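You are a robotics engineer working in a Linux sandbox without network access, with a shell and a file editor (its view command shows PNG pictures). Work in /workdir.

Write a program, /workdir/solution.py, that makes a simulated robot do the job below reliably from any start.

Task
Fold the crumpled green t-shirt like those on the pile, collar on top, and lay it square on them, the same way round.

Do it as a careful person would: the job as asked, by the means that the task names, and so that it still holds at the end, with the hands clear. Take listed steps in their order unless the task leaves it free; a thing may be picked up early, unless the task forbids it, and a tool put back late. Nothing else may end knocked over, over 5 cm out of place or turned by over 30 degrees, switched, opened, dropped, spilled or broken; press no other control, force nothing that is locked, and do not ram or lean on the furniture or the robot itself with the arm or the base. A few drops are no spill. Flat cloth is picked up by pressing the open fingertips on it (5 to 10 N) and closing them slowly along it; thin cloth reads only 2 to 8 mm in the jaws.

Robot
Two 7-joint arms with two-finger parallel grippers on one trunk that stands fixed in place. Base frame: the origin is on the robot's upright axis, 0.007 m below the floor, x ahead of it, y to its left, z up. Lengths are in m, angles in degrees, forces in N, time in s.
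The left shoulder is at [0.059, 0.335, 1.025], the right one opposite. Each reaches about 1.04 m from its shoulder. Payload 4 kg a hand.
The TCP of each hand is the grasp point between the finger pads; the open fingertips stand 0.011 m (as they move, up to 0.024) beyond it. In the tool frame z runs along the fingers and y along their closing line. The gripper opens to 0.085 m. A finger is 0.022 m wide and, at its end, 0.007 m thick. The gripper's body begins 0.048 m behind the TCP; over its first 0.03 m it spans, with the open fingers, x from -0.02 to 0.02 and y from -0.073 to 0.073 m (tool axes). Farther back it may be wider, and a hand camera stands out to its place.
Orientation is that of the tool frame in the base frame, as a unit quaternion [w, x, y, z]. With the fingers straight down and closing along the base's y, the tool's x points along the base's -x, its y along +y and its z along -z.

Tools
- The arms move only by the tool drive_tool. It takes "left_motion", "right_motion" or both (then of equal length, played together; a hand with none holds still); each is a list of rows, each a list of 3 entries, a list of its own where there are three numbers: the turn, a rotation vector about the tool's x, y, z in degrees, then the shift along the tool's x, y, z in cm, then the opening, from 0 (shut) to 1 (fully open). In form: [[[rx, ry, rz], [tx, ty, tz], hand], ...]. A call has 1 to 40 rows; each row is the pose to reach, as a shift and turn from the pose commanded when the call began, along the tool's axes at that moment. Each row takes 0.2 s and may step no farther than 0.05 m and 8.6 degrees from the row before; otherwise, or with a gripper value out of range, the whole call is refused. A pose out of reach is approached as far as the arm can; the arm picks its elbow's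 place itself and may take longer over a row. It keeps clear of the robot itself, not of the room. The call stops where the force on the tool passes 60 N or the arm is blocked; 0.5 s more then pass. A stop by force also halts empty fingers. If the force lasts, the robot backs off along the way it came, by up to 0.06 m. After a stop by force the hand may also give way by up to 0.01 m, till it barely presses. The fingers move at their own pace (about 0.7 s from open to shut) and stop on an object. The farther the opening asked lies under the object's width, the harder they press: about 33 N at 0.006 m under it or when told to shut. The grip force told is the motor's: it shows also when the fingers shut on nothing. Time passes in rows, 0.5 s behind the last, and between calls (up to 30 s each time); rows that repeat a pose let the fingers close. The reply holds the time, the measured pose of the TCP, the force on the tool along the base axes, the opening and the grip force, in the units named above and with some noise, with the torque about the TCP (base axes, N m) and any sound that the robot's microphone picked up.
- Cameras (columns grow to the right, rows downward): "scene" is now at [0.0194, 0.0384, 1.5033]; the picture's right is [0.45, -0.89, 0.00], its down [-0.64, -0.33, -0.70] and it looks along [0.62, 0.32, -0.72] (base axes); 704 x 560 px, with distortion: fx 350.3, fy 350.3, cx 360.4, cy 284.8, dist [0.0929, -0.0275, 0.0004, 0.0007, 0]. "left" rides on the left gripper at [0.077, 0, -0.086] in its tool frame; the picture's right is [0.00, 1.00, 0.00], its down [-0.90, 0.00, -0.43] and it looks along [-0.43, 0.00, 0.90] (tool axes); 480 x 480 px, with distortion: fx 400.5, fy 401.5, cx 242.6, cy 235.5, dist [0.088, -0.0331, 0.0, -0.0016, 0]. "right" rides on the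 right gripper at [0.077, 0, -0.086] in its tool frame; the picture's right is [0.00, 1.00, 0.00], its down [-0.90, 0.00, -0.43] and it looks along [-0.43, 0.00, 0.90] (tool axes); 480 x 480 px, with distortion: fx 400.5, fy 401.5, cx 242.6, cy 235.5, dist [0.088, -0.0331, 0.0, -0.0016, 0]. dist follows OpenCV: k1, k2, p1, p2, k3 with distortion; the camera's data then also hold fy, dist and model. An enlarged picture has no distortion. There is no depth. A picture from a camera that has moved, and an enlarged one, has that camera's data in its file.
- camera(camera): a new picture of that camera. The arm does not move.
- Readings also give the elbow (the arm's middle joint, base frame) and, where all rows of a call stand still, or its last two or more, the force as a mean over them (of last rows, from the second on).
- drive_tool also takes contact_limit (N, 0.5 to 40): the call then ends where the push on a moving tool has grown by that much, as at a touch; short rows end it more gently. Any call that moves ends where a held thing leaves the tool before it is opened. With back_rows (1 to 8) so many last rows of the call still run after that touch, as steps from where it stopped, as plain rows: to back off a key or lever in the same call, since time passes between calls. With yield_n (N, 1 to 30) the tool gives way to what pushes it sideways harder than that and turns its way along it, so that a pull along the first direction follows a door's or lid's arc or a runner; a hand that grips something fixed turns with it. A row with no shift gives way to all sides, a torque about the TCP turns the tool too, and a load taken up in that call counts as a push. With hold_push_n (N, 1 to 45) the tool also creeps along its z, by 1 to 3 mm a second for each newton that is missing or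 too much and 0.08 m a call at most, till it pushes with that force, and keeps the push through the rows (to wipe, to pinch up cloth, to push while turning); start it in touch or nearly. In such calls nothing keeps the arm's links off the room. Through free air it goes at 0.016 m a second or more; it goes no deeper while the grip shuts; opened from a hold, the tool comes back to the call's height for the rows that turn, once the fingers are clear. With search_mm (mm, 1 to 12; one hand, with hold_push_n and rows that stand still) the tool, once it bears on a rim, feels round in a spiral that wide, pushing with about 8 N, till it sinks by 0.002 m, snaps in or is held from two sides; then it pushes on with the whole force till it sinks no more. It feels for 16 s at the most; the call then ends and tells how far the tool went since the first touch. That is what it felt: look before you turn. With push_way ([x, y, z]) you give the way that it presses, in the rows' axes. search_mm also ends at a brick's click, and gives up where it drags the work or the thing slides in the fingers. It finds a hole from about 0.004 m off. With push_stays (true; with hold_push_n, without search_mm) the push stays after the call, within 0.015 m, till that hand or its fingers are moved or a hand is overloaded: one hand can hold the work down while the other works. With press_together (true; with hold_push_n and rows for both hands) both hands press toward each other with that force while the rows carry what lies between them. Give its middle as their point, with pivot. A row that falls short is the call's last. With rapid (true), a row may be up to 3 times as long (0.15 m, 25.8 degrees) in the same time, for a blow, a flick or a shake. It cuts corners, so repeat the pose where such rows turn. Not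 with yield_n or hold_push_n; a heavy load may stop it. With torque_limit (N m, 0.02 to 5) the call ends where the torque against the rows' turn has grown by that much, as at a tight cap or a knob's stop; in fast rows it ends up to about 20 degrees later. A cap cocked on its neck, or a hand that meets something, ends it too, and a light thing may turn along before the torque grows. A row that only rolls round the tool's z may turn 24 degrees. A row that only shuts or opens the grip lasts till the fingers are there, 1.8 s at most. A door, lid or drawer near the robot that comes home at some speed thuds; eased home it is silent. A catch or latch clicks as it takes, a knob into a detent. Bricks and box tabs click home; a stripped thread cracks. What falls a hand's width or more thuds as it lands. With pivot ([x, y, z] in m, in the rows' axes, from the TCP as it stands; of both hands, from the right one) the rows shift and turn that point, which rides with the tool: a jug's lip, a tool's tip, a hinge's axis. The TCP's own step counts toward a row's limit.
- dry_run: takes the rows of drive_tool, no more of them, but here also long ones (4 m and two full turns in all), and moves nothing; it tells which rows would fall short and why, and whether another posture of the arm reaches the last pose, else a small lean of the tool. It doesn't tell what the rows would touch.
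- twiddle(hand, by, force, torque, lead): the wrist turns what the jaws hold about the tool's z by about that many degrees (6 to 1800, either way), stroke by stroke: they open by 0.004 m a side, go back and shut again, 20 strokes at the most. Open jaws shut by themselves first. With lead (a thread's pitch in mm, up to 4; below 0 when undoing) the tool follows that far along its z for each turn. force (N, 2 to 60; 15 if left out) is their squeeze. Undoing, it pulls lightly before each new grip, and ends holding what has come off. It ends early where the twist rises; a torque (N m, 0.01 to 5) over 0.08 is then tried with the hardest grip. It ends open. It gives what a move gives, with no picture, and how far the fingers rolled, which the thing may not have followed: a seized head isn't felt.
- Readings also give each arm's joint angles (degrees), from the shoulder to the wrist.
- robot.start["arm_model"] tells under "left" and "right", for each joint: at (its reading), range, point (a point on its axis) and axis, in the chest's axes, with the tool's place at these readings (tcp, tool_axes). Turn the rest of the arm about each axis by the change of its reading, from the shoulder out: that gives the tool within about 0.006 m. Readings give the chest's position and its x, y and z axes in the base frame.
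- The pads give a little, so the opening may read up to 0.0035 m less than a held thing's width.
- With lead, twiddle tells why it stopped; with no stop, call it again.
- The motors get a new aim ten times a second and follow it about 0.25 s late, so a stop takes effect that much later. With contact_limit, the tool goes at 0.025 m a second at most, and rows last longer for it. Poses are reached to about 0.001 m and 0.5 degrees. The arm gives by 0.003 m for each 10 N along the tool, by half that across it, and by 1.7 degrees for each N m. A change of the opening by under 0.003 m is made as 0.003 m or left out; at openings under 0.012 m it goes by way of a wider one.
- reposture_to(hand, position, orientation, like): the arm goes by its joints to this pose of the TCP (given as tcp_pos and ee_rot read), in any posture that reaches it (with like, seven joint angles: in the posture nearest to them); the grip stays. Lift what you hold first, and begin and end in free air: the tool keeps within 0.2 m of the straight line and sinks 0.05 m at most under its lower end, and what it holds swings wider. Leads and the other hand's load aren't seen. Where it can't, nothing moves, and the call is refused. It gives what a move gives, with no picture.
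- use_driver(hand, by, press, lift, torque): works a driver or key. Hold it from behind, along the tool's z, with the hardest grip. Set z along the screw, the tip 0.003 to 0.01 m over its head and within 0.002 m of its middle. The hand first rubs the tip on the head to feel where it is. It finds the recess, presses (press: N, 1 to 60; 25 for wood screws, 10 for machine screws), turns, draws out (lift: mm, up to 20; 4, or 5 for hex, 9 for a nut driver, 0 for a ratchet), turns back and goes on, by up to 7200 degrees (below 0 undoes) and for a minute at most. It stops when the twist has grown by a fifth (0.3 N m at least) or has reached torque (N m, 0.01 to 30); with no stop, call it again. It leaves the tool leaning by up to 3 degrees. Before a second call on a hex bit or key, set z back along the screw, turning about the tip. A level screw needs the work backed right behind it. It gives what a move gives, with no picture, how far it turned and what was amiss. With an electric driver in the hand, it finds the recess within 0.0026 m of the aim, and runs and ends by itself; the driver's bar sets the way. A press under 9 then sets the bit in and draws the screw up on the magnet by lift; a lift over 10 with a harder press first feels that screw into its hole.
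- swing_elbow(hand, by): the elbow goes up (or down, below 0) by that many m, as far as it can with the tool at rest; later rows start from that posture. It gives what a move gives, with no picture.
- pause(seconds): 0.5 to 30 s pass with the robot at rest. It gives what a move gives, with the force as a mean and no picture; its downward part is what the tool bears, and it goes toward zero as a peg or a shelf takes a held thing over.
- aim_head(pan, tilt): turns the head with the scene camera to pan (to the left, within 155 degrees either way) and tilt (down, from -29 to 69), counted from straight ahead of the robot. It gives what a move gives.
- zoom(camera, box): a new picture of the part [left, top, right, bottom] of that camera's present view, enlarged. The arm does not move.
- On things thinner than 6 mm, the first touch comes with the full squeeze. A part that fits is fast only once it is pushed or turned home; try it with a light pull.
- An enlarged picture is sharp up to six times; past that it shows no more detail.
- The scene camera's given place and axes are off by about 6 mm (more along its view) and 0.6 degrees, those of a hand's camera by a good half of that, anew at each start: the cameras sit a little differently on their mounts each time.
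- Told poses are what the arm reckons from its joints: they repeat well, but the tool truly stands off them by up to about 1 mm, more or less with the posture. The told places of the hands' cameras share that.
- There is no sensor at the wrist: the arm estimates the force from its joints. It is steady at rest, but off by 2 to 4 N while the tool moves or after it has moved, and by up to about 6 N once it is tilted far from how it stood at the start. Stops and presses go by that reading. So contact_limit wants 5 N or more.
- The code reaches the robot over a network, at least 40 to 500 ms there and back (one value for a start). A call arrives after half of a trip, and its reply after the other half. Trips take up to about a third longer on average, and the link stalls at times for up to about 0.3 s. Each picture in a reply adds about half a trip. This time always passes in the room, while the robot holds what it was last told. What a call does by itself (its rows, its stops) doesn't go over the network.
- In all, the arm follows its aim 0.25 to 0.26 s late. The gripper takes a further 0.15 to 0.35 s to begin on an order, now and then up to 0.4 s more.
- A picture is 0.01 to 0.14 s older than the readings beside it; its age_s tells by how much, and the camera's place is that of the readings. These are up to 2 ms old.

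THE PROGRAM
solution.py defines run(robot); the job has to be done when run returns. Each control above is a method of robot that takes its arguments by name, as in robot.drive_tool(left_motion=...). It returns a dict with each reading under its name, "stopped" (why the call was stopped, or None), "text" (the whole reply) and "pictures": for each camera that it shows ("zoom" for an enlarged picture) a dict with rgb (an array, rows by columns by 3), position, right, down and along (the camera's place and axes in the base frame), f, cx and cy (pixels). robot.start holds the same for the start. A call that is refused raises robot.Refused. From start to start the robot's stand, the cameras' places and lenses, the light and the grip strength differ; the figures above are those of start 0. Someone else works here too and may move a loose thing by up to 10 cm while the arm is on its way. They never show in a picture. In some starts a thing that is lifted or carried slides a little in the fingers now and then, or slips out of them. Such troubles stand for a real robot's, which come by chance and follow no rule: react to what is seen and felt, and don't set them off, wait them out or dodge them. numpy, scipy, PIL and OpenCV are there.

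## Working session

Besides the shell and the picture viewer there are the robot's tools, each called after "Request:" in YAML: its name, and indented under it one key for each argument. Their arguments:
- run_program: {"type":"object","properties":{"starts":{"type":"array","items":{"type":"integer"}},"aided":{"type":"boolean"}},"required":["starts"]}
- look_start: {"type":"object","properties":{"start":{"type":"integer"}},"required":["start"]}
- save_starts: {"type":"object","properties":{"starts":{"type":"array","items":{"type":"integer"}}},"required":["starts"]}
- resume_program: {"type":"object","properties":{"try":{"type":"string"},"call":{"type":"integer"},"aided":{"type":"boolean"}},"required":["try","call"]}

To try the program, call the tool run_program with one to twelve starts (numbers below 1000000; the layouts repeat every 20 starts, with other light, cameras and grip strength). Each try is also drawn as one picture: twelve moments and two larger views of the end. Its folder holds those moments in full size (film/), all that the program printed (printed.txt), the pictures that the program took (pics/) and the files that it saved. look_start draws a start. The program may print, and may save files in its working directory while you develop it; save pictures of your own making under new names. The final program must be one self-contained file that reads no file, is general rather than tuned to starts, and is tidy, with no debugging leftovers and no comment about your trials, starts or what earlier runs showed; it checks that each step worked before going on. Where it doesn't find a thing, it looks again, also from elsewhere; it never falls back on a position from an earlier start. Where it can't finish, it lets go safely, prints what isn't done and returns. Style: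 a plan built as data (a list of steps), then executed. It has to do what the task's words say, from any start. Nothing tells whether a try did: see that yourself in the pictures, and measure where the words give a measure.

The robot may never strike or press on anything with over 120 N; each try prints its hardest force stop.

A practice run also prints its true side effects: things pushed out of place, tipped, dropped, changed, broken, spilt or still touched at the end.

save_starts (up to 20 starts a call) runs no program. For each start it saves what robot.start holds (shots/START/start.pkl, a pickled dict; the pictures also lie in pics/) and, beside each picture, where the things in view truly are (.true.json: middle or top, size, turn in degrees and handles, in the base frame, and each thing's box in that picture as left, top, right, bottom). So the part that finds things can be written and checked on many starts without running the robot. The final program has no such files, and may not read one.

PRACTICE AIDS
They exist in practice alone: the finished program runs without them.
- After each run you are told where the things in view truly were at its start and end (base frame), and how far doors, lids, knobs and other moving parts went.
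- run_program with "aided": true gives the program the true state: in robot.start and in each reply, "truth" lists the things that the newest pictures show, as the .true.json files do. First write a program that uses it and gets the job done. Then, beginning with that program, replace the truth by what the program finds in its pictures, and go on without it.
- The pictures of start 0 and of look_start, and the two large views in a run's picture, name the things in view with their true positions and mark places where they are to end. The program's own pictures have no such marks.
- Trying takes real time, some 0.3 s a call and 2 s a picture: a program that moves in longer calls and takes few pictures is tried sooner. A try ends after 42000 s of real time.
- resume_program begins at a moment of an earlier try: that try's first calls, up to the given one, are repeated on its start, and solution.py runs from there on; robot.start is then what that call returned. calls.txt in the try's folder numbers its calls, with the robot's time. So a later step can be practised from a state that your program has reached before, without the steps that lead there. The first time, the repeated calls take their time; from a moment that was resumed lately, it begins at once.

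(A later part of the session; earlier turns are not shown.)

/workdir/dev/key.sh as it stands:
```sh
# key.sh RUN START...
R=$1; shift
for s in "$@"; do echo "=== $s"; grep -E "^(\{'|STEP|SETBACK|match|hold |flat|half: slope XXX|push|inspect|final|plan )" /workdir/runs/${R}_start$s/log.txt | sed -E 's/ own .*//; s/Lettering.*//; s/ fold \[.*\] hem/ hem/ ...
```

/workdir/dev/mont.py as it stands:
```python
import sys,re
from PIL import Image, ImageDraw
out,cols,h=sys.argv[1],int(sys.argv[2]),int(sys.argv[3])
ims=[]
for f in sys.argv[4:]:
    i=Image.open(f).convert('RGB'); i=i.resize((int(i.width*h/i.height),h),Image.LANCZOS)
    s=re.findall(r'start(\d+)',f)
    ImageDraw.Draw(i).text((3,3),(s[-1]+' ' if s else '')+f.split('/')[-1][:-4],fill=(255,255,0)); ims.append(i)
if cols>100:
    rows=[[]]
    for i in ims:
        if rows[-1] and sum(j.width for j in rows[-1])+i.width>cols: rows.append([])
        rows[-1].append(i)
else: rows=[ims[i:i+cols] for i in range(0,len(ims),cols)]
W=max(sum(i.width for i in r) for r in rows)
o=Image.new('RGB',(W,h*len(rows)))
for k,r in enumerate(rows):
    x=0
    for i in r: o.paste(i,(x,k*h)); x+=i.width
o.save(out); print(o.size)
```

View /tmp/a.jpg

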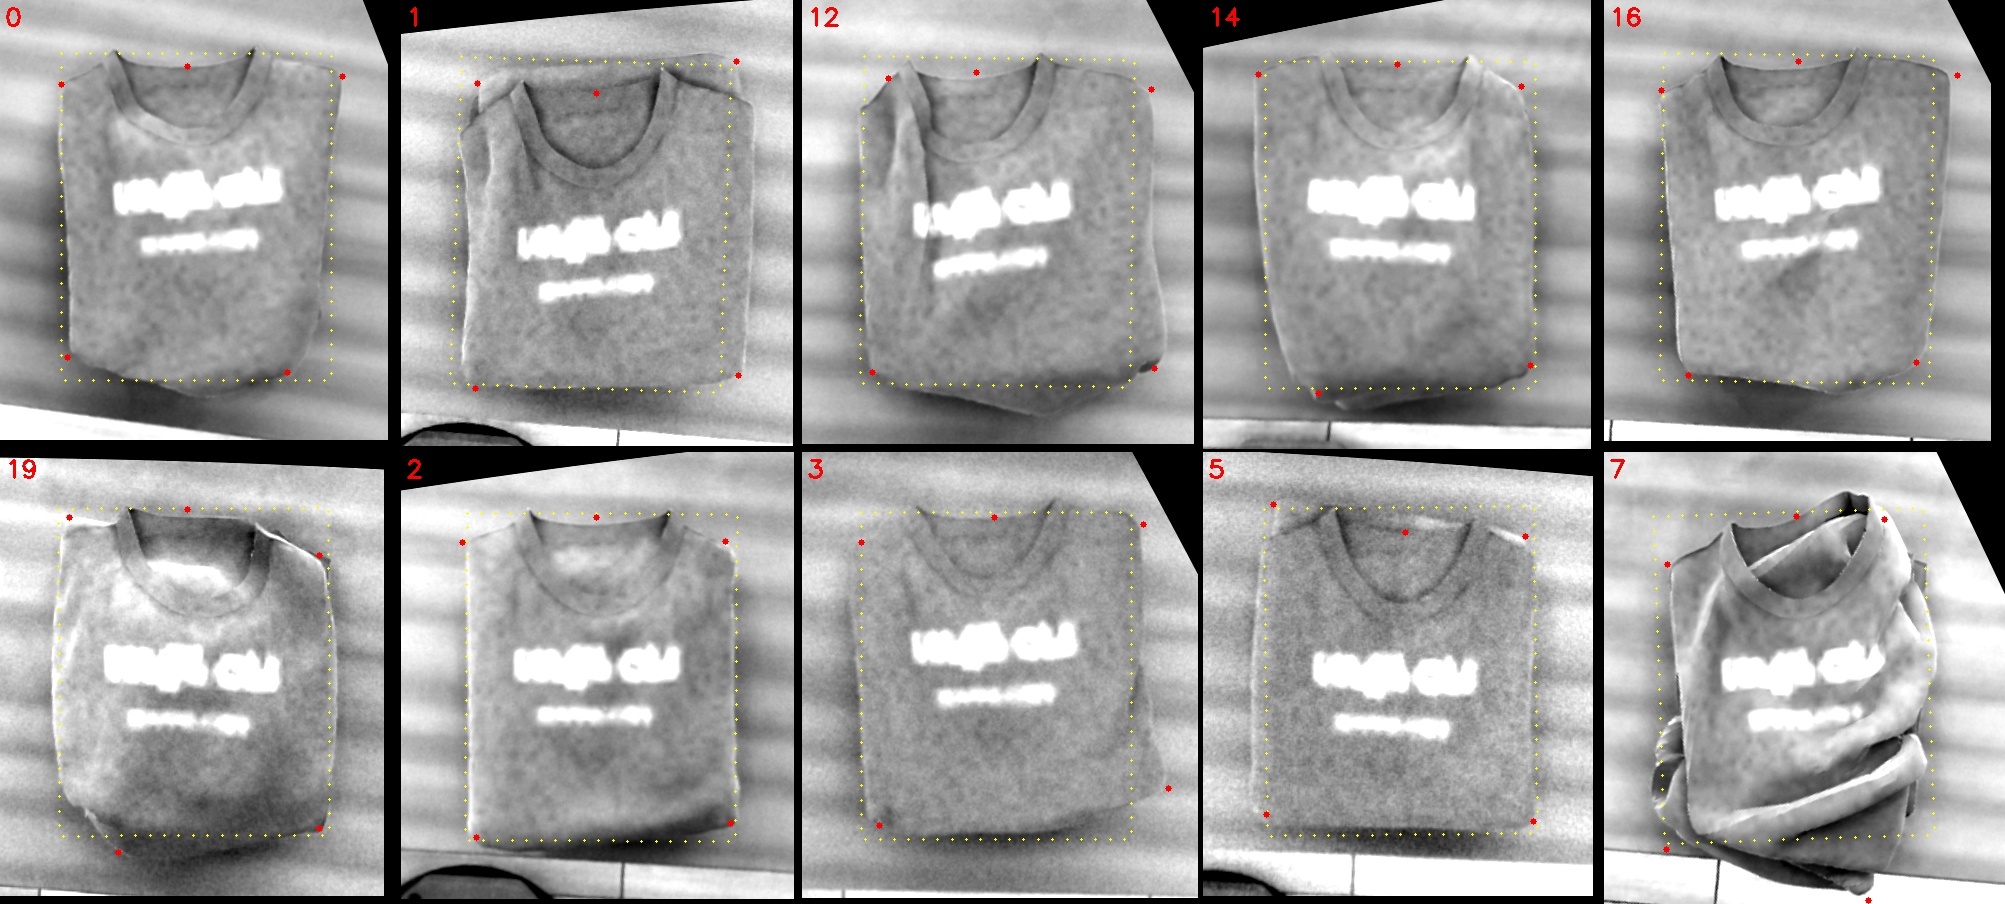

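View /tmp/b.jpg

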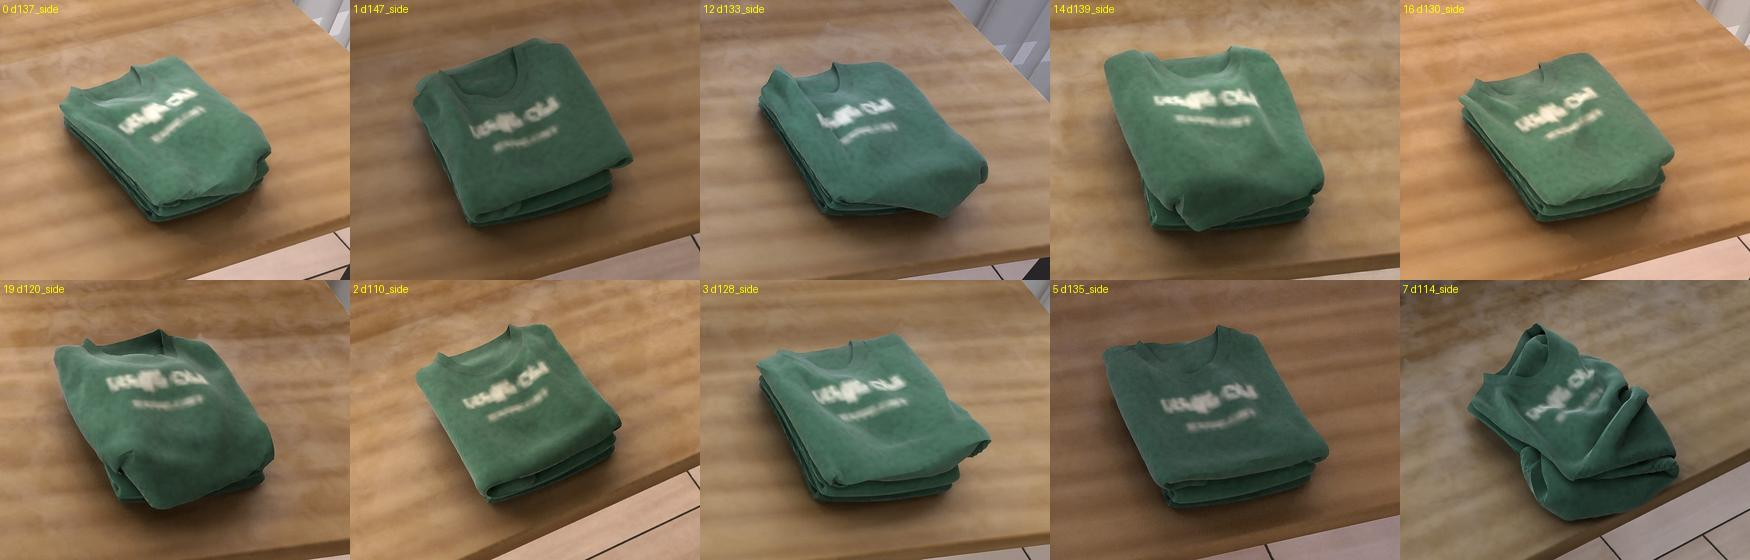

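```bash
cd /workdir/dev; F=""; G=""; for s in 2 5 1 16 3 0 14 19 12 7; do F="$F $(ls ../runs/015_start$s/d*_air.jpg | tail -2 | head -1)"; G="$G $(ls ../runs/015_start$s/d*_crease.jpg | tail -1)"; done; python mont.py /tmp/a.jpg 5 480 $F; python mont.py /tmp/b.jpg 5 340 $G; for s in 2 5 1 16 3 0 14 19 12 7; do echo -n "$s "; grep -E "^last fold" ../runs/015_start$s/log.txt | tail -1 | cut -c10-200;  grep -E "^half" ../runs/015_start$s/log.txt | tail -1 | sed -E 's/ fold \[.*\] hem/ hem/; s/([0-9]\.[0-9]{3})[0-9]+/\1/g; s/laid.*own//' | cut -c1-150;  done
```

```text
(3000, 960)
(1820, 680)
2  cost 110 grip 41 swing 33 tilt 25 side -1 ('right', 'left') askew [0, 0] leans [ 0.  0. 27.  0.] [-11.  21.   4.  -7.] [  0.  25.  25. -13.]
half: slope 3.6 top 0.007 hem {1: -0.013, -1: -0.032} width -0.200 0.211  [[-0.014, 0.164], [-0.059, -0.119], [-0.13, -0.195], [-0.141, 0.212], [-0.00
5  cost 115 grip 44 swing 40 tilt 25 side -1 ('right', 'left') askew [0, 0] leans [ 0.  0. 27. -0.] [ -8.  14.  11. -18.] [ -0.  25.  29. -24.]
half: slope 3.4 top 0.019 hem {1: 0.019, -1: -0.002} width -0.243 0.210  [[0.021, 0.148], [-0.009, -0.162], [-0.095, -0.239], [-0.076, 0.19], [-0.009,
1  cost 133 grip 83 swing -151 tilt 25 side 1 ('left', 'right') askew [-180, -24] leans [-27.  -0.   0.   0.] [ 26. -56.   4.   7.] [  2. -26.  24. -11.]
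half: slope -0.3 top 0.022 hem {1: 0.001, -1: -0.016} width -0.241 0.199  [[-0.013, 0.161], [-0.023, -0.111], [-0.121, -0.239], [-0.113, 0.17], [-0.00
16  cost 103 grip 32 swing 4 tilt 25 side 1 ('left', 'right') askew [0, 0] leans [ 0.  0. 27. -0.] [ 29. -59.  27. -16.] [ -0. -25.  30. -27.]
half: slope 0.0 top -0.000 hem {1: -0.024, -1: -0.021} width -0.224 0.195  [[-0.027, 0.158], [-0.032, -0.147], [-0.115, -0.224], [-0.129, 0.189], [-0.
3  cost 97 grip 34 swing 4 tilt 25 side 1 ('left', 'right') askew [0, 0] leans [ 0.  0. 30. -0.] [ 21. -41.  32. -18.] [-16. -25.  12. -28.]
half: slope 0.3 top 0.004 hem {1: -0.027, -1: -0.018} width -0.205 0.210  [[-0.047, 0.124], [-0.029, -0.15], [-0.14, -0.189], [-0.134, 0.178], [-0.01,
0  cost 98 grip 33 swing 12 tilt 25 side 1 ('left', 'right') askew [0, 0] leans [ 0.  0. 27.  0.] [ 18. -49.  29. -22.] [-24. -25.   4. -27.]
half: slope -0.3 top 0.005 hem {1: -0.011, -1: -0.025} width -0.200 0.189  [[-0.033, 0.142], [-0.034, -0.17], [-0.137, -0.175], [-0.127, 0.163], [-0.0
14  cost 108 grip 74 swing 34 tilt 25 side -1 ('right', 'left') askew [24, 0] leans [ 5.  2. 18.  0.] [  4.  10.   8. -14.] [-0. 25. 24. -8.]
half: slope 2.5 top -0.001 hem {1: -0.020, -1: -0.019} width -0.197 0.212  [[-0.022, 0.173], [-0.027, -0.128], [-0.12, -0.179], [-0.134, 0.191], [-0.0
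19  cost 138 grip 81 swing 42 tilt 25 side -1 ('right', 'left') askew [24, 0] leans [ 5.  2. 27. -0.] [ 12.   2.  20. -32.] [ 11.  24.  30. -21.]
half: slope 1.9 top 0.011 hem {1: -0.004, -1: -0.038} width -0.178 0.217  [[-0.016, 0.151], [-0.063, -0.105], [-0.11, -0.144], [-0.122, 0.215], [0.004
12  cost 105 grip 34 swing 2 tilt 25 side 1 ('left', 'right') askew [0, 0] leans [ 0.  0. 27. -0.] [ 25. -51.  37. -22.] [ -8. -25.  23. -30.]
half: slope 1.6 top 0.013 hem {1: -0.011, -1: -0.015} width -0.235 0.191  [[-0.017, 0.157], [-0.021, -0.137], [-0.098, -0.229], [-0.098, 0.182], [-0.0
7  cost 105 grip 38 swing 6 tilt 25 side 1 ('left', 'right') askew [0, 0] leans [ 0.  0. 33.  0.] [ 21. -46.  20. -12.] [-23. -27.   8. -25.]
half: slope 3.6 top 0.009 hem {1: -0.006, -1: -0.009} width -0.219 0.194  [[-0.004, 0.162], [-0.01, -0.154], [-0.113, -0.191], [-0.127, 0.182], [-0.01
```

View /tmp/a.jpg

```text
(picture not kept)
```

View /tmp/b.jpg

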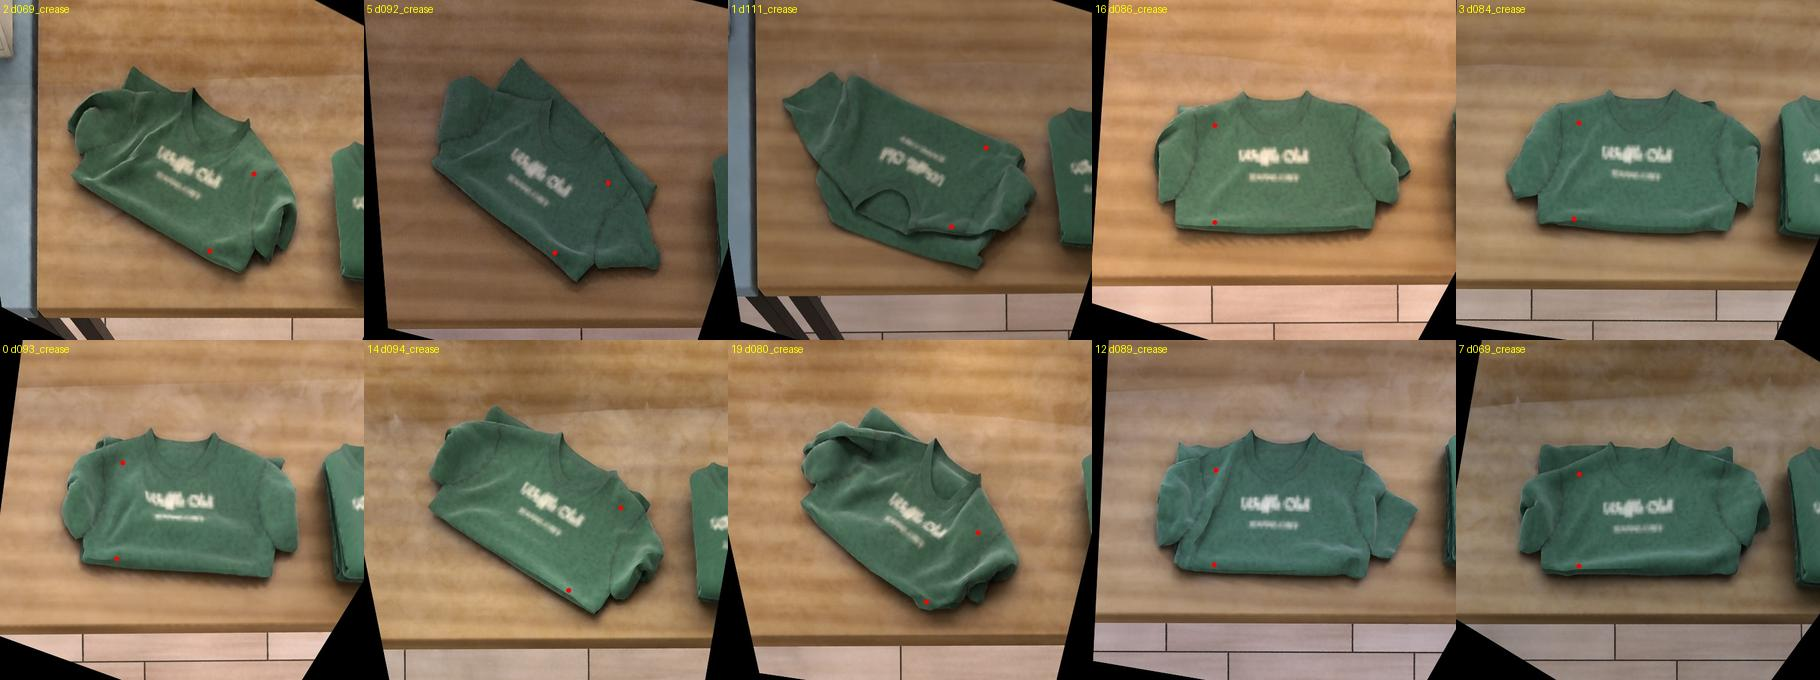

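```bash
cd /workdir/dev; F=""; for s in 0 14 19 16; do F="$F $(ls ../runs/015_start$s/d*_zig.jpg | head -1) $(ls ../runs/015_start$s/d*_side.jpg) $(ls ../runs/015_start$s/d*_pat.jpg | tail -1)"; done; python mont.py /tmp/a.jpg 6 240 $F; sh key.sh 015 27 15 12 1 5 14; python mont.py /tmp/b.jpg 8 220 $(ls ../runs/015_start27/d*.jpg | grep -v air)  $(ls ../runs/015_start15/d*.jpg | grep -v air)
```

```text
(1800, 480)
=== 27
{'tops': (0, 0.006, 0.008), 'hem': -0.04, 'way': 0, 'shift': 60, 'zig': (-0.037, 0, 0.04, 0, 0)}|STEP find the shirt 0|STEP have the shirt 43|STEP spread the shirt 43|match 0.38 up 0 cover 0.26|plan 0 cost 122 skew -8 ('left', 'right') tilt 0.0 grip 0|match 0.38 up 0 cover 0.60|plan 0 cost 120 skew -8 ('left', 'right') tilt 0.0 grip 0|match 1.12 up 1 cover 0.77|flat? [0.002 0.037] [0.035 0.121] [ True  True  True  True]|hold top|hold side|plan 0 cost 308 skew -48 ('left', 'right') tilt 0.0 grip 18|match 1.43 up 1 cover 0.97|flat? [0.003 0.008] [0.002 0.021] [ True  True  True  True]|STEP fold its lower 176|SETBACK the pile cannot be made out|STEP have the shirt 180|STEP spread the shirt 204|match 0.34 up 0 cover 0.43|plan 0 cost 120 skew -8 ('left', 'right') tilt 0.0 grip 0|match 0.39 up 0 cover 0.44|plan 0 cost 120 skew -8 ('left', 'right') tilt 0.0 grip 0|
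=== 15
{'tops': (0, 0.006, 0.008), 'hem': -0.04, 'way': 0, 'shift': 60, 'zig': (-0.037, 0, 0.04, 0, 0)}|STEP find the shirt 0|STEP have the shirt 46|STEP spread the shirt 46|match 0.37 up 0 cover 0.28|plan 0 cost 144 skew 0 ('left', 'right') tilt 0.0 grip 0|match 0.46 up 0 cover 0.46|hold side|hold hem|plan 0 cost 142 skew 0 ('left', 'right') tilt 0.0 grip 0|match 0.89 up 1 cover 0.64|flat? [0.08  0.002] [0.154 0.053] [ True  True  True  True]|hold top|plan 0 cost 312 skew 0 ('left', 'right') tilt 0.0 grip 39|match 1.17 up 1 cover 0.91|flat? [0.005 0.003] [0.001 0.001] [ True  True  True  True]|STEP fold its lower 180|plan 0 cost 365 skew -8 ('left', 'right') tilt 25.0 grip 147|SETBACK the fingers get too little cloth|STEP have the shirt 220|STEP spread the shirt 220|match 1.26 up 1 cover 0.85|hold top|plan 0 cost 362 skew 0 ('left', 'right') tilt 0.0 grip 87|match 1.23 up 1 cover 1.01|flat? [0.005 0.006] [0.002 0.002] [ True  True  True  True]|STEP fold its lower 253|plan 0 cost 349 skew 0 ('left', 'right') tilt 25.0 grip 130|STEP slide the pile 297|SETBACK the hands cannot take the shirt to the pile from where it lies|
=== 12
{'tops': (0, 0.006, 0.008), 'hem': -0.04, 'way': 0, 'shift': 60, 'zig': (-0.037, 0, 0.04, 0, 0)}|STEP find the shirt 0|STEP have the shirt 47|STEP spread the shirt 47|match 0.44 up 0 cover 0.27|SETBACK the hands cannot lay the shirt out from there|STEP have the shirt 113|STEP spread the shirt 113|match 0.51 up 0 cover 0.41|hold top|plan 0 cost 127 skew -8 ('left', 'right') tilt 0.0 grip 0|match 1.00 up 0 cover 0.73|hold top|plan 0 cost 134 skew -16 ('right', 'left') tilt 40.0 grip 15|match 1.21 up 1 cover 0.81|flat? [0.004 0.005] [0.002 0.002] [ True  True  True  True]|STEP fold its lower 191|plan 0 cost 236 skew 48 ('left', 'right') tilt 25.0 grip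 34|STEP slide the pile 225|STEP fold the sides 242|STEP have it lie 391|final nearC [99 77] nearW [-106   85] farC [  94 -106] farW [-101 -111] neck [104  16] h 32|inspect [0.007 0.004 0.023 0.024] [-0.002  0.008] 11.436 |STEP push the pile 440|push left lean 26 aside 0 roll 0 gap 0.09 touch 0.091 stroke 0.098 of 0.098|
=== 1
{'tops': (0, 0.006, 0.008), 'hem': -0.04, 'way': 0, 'shift': 60, 'zig': (-0.037, 0, 0.04, 0, 0)}|STEP find the shirt 0|STEP have the shirt 43|STEP spread the shirt 43|match 0.40 up 0 cover 0.26|plan 0 cost 56 skew 0 ('left', 'right') tilt 0.0 grip 0|match 0.39 up 0 cover 0.43|plan 0 cost 57 skew 0 ('left', 'right') tilt 0.0 grip 0|match 0.49 up 0 cover 0.51|hold side|plan 0 cost 171 skew 24 ('right', 'left') tilt 40.0 grip 0|match 1.13 up 1 cover 0.97|flat? [0.001 0.007] [0.002 0.002] [ True  True  True  True]|STEP fold its lower 254|plan 3 cost 230 skew -24 ('right', 'left') tilt 25.0 grip 66|STEP slide the pile 285|STEP fold the sides 306|STEP have it lie 425|final nearC [95 82] nearW [-117   76] farC [118 -97] farW [-101 -106] neck [91 -1] h 31|inspect [0.007 0.004 0.004 0.017] [-0.018  0.   ] 7.807 |STEP push the pile 471|push right lean 20 aside 0 roll -180 gap 0.09 touch 0.096 stroke 0.450 of 0.450|
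=== 5
{'tops': (0, 0.006, 0.008), 'hem': -0.04, 'way': 0, 'shift': 60, 'zig': (-0.037, 0, 0.04, 0, 0)}|STEP find the shirt 0|STEP have the shirt 48|STEP spread the shirt 48|match 0.40 up 0 cover 0.26|plan 0 cost 44 skew 0 ('left', 'right') tilt 0.0 grip 0|match 1.00 up 0 cover 0.66|hold top|plan 0 cost 84 skew 0 ('right', 'left') tilt 40.0 grip 6|match 1.17 up 1 cover 0.78|flat? [0.003 0.003] [0.002 0.002] [ True False  True  True]|hold side|plan 0 cost 167 skew 0 ('right', 'left') tilt 0.0 grip 36|match 1.46 up 1 cover 1.00|flat? [0.007 0.009] [0.002 0.001] [ True  True  True  True]|STEP fold its lower 230|plan 0 cost 187 skew -40 ('left', 'right') tilt 25.0 grip 55|STEP slide the pile 262|STEP fold the sides 283|STEP have it lie 437|final nearC [117  87] nearW [-99  95] farC [ 93 -88] farW [-105  -91] neck [96 -4] h 29|inspect [ 0.012  0.011 -0.003  0.003] [-0.009  0.003] -3.779 |STEP push the pile 485|push right lean 20 aside 0 roll -180 gap 0.09 touch 0.096 stroke 0.303 of 0.303|
=== 14
{'tops': (0, 0.006, 0.008), 'hem': -0.04, 'way': 0, 'shift': 60, 'zig': (-0.037, 0, 0.04, 0, 0)}|STEP find the shirt 0|STEP have the shirt 44|STEP spread the shirt 44|match 0.37 up 0 cover 0.26|plan 0 cost 39 skew 0 ('left', 'right') tilt 0.0 grip 0|match 0.47 up 0 cover 0.59|hold side|plan 0 cost 161 skew 32 ('right', 'left') tilt 40.0 grip 0|match 0.70 up 1 cover 0.46|flat? [0.023 0.117] [0.009 0.004] [ True False False False]|hold side|hold hem|plan 0 cost 80 skew 0 ('left', 'right') tilt 0.0 grip 24|match 0.77 up 1 cover 0.78|flat? [0.001 0.007] [0.008 0.026] [False  True  True  True]|hold top|plan 0 cost 117 skew 0 ('left', 'right') tilt 0.0 grip 45|match 0.98 up 1 cover 0.87|flat? [0.003 0.008] [0.002 0.002] [ True  True  True  True]|STEP fold its lower 225|plan 0 cost 135 skew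 -32 ('left', 'right') tilt 25.0 grip 15|STEP slide the pile 258|STEP fold the sides 276|STEP have it lie 425|final nearC [105  99] nearW [-118   57] farC [ 97 -84] farW [-98 -90] neck [112   2] h 42|inspect [0.009 0.008 0.015 0.005] [0.009 0.004] -2.502 |STEP push the pile 473|push right lean 20 aside 0 roll -180 gap 0.09 touch 0.096 stroke 0.254 of 0.254|
(1880, 880)
```

View /tmp/a.jpg

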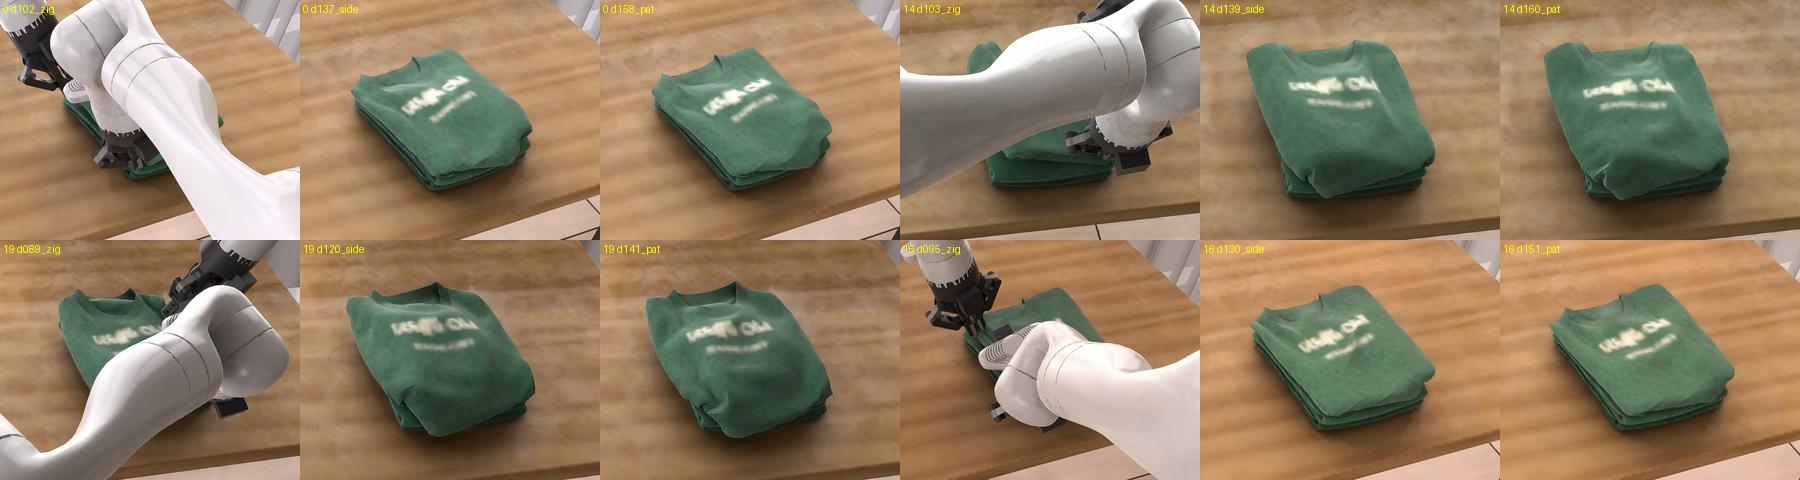

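View /tmp/b.jpg

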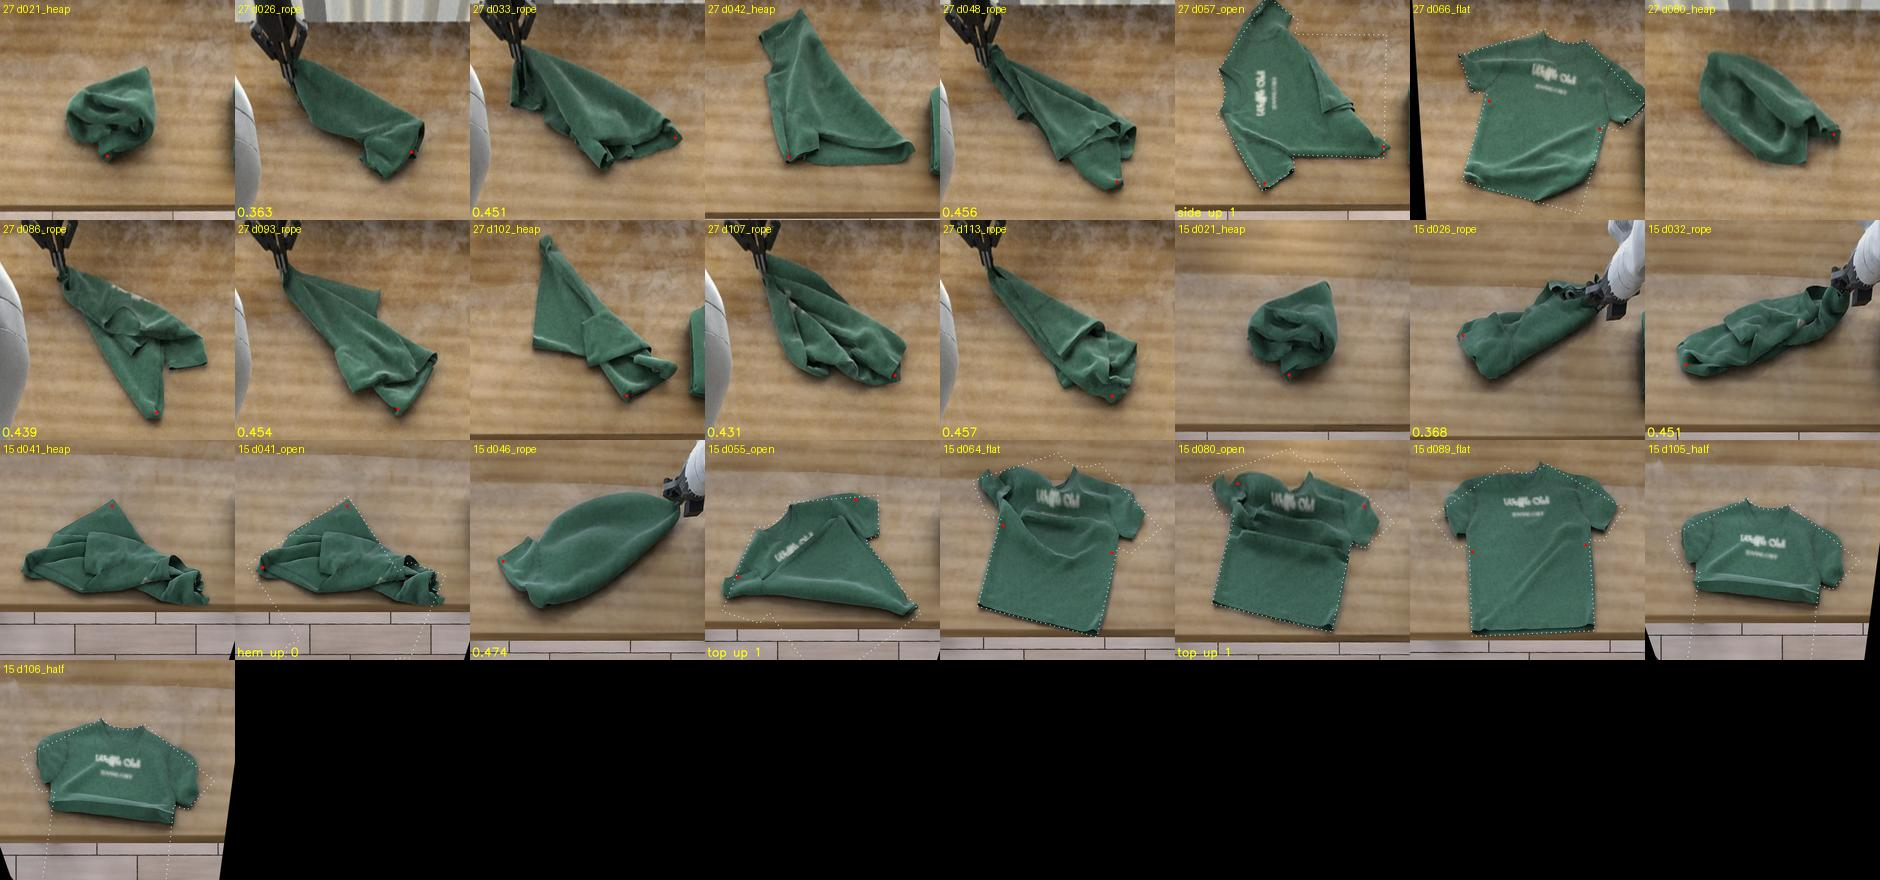

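```bash
cd /workdir/runs; f(){ grep -v "truth\|err mm\|^pile\|^miss" | sed -E 's/ j \[.*//; s/real [0-9]+ //; s/([0-9]\.[0-9]{3})[0-9]+/\1/g' | cut -c1-170; }; grep -B16 -m1 "SETBACK" 015_start12/log.txt | f; echo; awk '/STEP fold its/{f=1} f' 015_start15/log.txt | f | grep -A2 -E "hold_push|REPINCH|^half|^last|^plan" | grep -v "^--" | head -70; python ../dev/mont.py /tmp/a.jpg 6 260 $(ls 015_start12/d0[2-5]*.jpg | grep -v air | head -5) $(ls 015_start15/d*air.jpg | tail -1)
```

```text
      l [0.367 0.492 0.759] hd 28 ln 0 w 0.040 F [0.9, -1.6, 0.0] g 0.1
#36 t=92 drive_tool rows 2 sim 1.1  
      l [0.37  0.495 0.746] hd 28 ln 0 w 0.040 F [0.9, -1.8, 4.8] g 0.2
#37 t=95 drive_tool rows 3 sim 3.1 {'hold_push_n': 6.5} 
      l [0.37  0.496 0.747] hd 28 ln 1 w 0.004 F [-0.7, -0.1, 7.5] g 34.9
#38 t=105 drive_tool rows 40 sim 9.7 {'rapid': True} 
      l [0.417 0.75  0.833] hd 48 ln 0 w 0.004 F [1.3, -1.1, -2.7] g 35.0
#39 t=106 drive_tool rows 2 sim 1.3  
      l [0.392 0.819 0.771] hd 56 ln 0 w 0.004 F [0.5, -1.6, -0.6] g 34.7
#40 t=106 zoom rows 0 sim 0.0  
rejected cost 130 -8 room 0.022 False
rejected cost 135 -16 room 0.025 False
SETBACK the hands cannot lay the shirt out from there

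last fold cost 176 grip 94 swing 12 tilt 25 side -1 ('left', 'right') askew [-12, 0] leans [23. -5. 36.  0.] [ 25. -22.  12.  15.] [ 58. -44.  -0.  25.]
plan 0 cost 365 skew -8 ('left', 'right') tilt 25.0 grip 147
#66 t=188 drive_tool rows 15 sim 7.4 {'rapid': True} 
      l [0.879 0.191 0.758] hd 32 ln 30 w 0.029 F [0.0, -0.8, -0.5] g 0.1
#68 t=195 drive_tool rows 3 sim 6.1 {'hold_push_n': 6.5} 
      l [0.887 0.193 0.743] hd 32 ln 30 w 0.002 F [0.9, -2.7, 6.1] g 6.4
      r [ 0.833 -0.086  0.742] hd 68 ln 30 w 0.002 F [-2.1, -1.9, 6.5] g 4.9
REPINCH {'left': 0.002, 'right': 0.002}
#69 t=197 drive_tool rows 3 sim 2.5  
      l [0.878 0.187 0.756] hd 32 ln 30 w 0.030 F [0.2, -1.9, -1.2] g 0.0
#71 t=205 drive_tool rows 3 sim 6.1 {'hold_push_n': 6.5} 
      l [0.885 0.187 0.743] hd 32 ln 30 w 0.002 F [-0.5, -2.9, 7.3] g 43.4
      r [ 0.833 -0.083  0.743] hd 68 ln 30 w 0.003 F [-2.7, -0.1, 7.1] g 21.3
REPINCH {'left': 0.002}
#72 t=206 drive_tool rows 3 sim 1.9  
      l [0.876 0.185 0.755] hd 32 ln 30 w 0.029 F [0.9, -2.0, -0.5] g 0.0
#74 t=214 drive_tool rows 3 sim 6.1 {'hold_push_n': 6.5} 
      l [0.884 0.184 0.743] hd 32 ln 30 w 0.002 F [-1.9, -0.8, 6.2] g 8.8
REPINCH {'left': 0.002}
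SETBACK the fingers get too little cloth
#75 t=216 drive_tool rows 7 sim 2.7  
plan 0 cost 362 skew 0 ('left', 'right') tilt 0.0 grip 87
#81 t=227 drive_tool rows 15 sim 6.7 {'rapid': True} 
      l [0.999 0.2   0.752] hd -8 ln 45 w 0.030 F [0.5, -1.2, 0.9] g 0.1
#83 t=235 drive_tool rows 3 sim 6.1 {'hold_push_n': 6.5} 
      l [1.015 0.197 0.746] hd -8 ln 45 w 0.002 F [-1.9, 0.2, 7.1] g 7.3
      r [ 0.976 -0.123  0.745] hd 13 ln 42 w 0.003 F [-2.5, 1.0, 6.2] g 14.4
last fold cost 169 grip 69 swing 4 tilt 25 side -1 ('left', 'right') askew [0, 0] leans [18.  0. 45.  0.] [ 22. -30.  12.  15.] [ 54. -51.  -0.  25.]
plan 0 cost 349 skew 0 ('left', 'right') tilt 25.0 grip 130
#91 t=261 drive_tool rows 15 sim 7.5 {'rapid': True} 
      l [0.813 0.277 0.755] hd -71 ln 21 w 0.029 F [-0.7, 0.4, 0.3] g 0.1
#93 t=269 drive_tool rows 3 sim 6.1 {'hold_push_n': 6.5} 
      l [0.816 0.276 0.742] hd -71 ln 22 w 0.002 F [-0.3, 0.6, 6.7] g 20.1
      r [ 0.857 -0.005  0.743] hd 62 ln 36 w 0.001 F [-1.4, -0.6, 7.5] g 43.6
REPINCH {'right': 0.001}
#94 t=270 drive_tool rows 3 sim 1.8  
      r [ 0.851 -0.007  0.757] hd 62 ln 36 w 0.029 F [0.0, -1.3, 0.2] g 0.1
#96 t=274 drive_tool rows 3 sim 1.9 {'hold_push_n': 6.5} 
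      r [ 0.856 -0.001  0.744] hd 62 ln 36 w 0.002 F [-2.5, -0.3, 5.7] g 43.9
REPINCH {'right': 0.002}
#97 t=275 drive_tool rows 3 sim 1.7  
      r [ 0.851 -0.003  0.758] hd 62 ln 35 w 0.029 F [-0.3, -1.2, 1.1] g 0.1
#99 t=283 drive_tool rows 3 sim 6.1 {'hold_push_n': 6.5} 
      r [0.856 0.005 0.743] hd 62 ln 36 w 0.003 F [-2.4, -0.9, 6.3] g 12.4
#100 t=287 drive_tool rows 18 sim 4.5  
half: slope -1.5 top -0.003 fold [-0.245 -0.245 -0.245 -0.245 -0.244 -0.245 -0.244 -0.244 -0.246] hem {1: -0.035, -1: -0.044} width -0.211 0.211 laid [ 0.021 -0.02 ] -2.8
STEP slide the pile to where both hands reach 297.8
#106 t=298 zoom rows 0 sim 0.0  
half: slope -1.5 top -0.003 fold [-0.245 -0.245 -0.245 -0.245 -0.244 -0.245 -0.244 -0.244 -0.246] hem {1: -0.035, -1: -0.044} width -0.211 0.211 laid [ 0.021 -0.02 ] -2.8
SETBACK the hands cannot take the shirt to the pile from where it lies
#107 t=301 drive_tool rows 7 sim 3.6  
(1715, 260)
```

View /tmp/a.jpg

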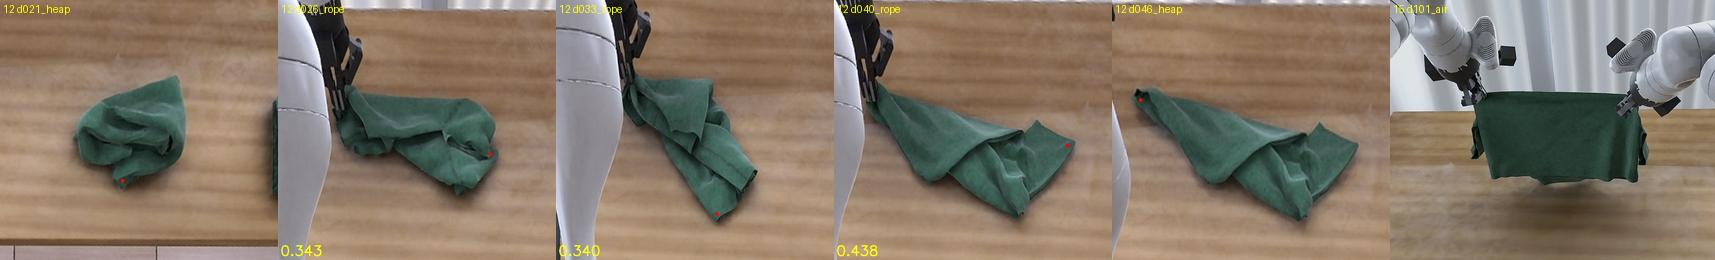

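Request:
save_starts:
  starts: [2000,2001,2002,2003,2004,2005,2006,2007,2008,2009,2010,2011,2012,2013,2014,2015,2016,2017,2018,2019]

```text
shots/2000: start.pkl, pics/000_scene.true.json, pics/000_right.true.json, pics/000_left.true.json
shots/2001: start.pkl, pics/000_scene.true.json, pics/000_right.true.json, pics/000_left.true.json
shots/2002: start.pkl, pics/000_scene.true.json, pics/000_right.true.json, pics/000_left.true.json
shots/2003: start.pkl, pics/000_scene.true.json, pics/000_right.true.json, pics/000_left.true.json
shots/2004: start.pkl, pics/000_scene.true.json, pics/000_right.true.json, pics/000_left.true.json
shots/2005: start.pkl, pics/000_scene.true.json, pics/000_right.true.json, pics/000_left.true.json
shots/2006: start.pkl, pics/000_scene.true.json, pics/000_right.true.json, pics/000_left.true.json
shots/2007: start.pkl, pics/000_scene.true.json, pics/000_right.true.json, pics/000_left.true.json
shots/2008: start.pkl, pics/000_scene.true.json, pics/000_right.true.json, pics/000_left.true.json
shots/2009: start.pkl, pics/000_scene.true.json, pics/000_right.true.json, pics/000_left.true.json
shots/2010: start.pkl, pics/000_scene.true.json, pics/000_right.true.json, pics/000_left.true.json
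shots/2011: start.pkl, pics/000_scene.true.json, pics/000_right.true.json, pics/000_left.true.json
shots/2012: start.pkl, pics/000_scene.true.json, pics/000_right.true.json, pics/000_left.true.json
shots/2013: start.pkl, pics/000_scene.true.json, pics/000_right.true.json, pics/000_left.true.json
shots/2014: start.pkl, pics/000_scene.true.json, pics/000_right.true.json, pics/000_left.true.json
shots/2015: start.pkl, pics/000_scene.true.json, pics/000_right.true.json, pics/000_left.true.json
shots/2016: start.pkl, pics/000_scene.true.json, pics/000_right.true.json, pics/000_left.true.json
shots/2017: start.pkl, pics/000_scene.true.json, pics/000_right.true.json, pics/000_left.true.json
shots/2018: start.pkl, pics/000_scene.true.json, pics/000_right.true.json, pics/000_left.true.json
shots/2019: start.pkl, pics/000_scene.true.json, pics/000_right.true.json, pics/000_left.true.json
```

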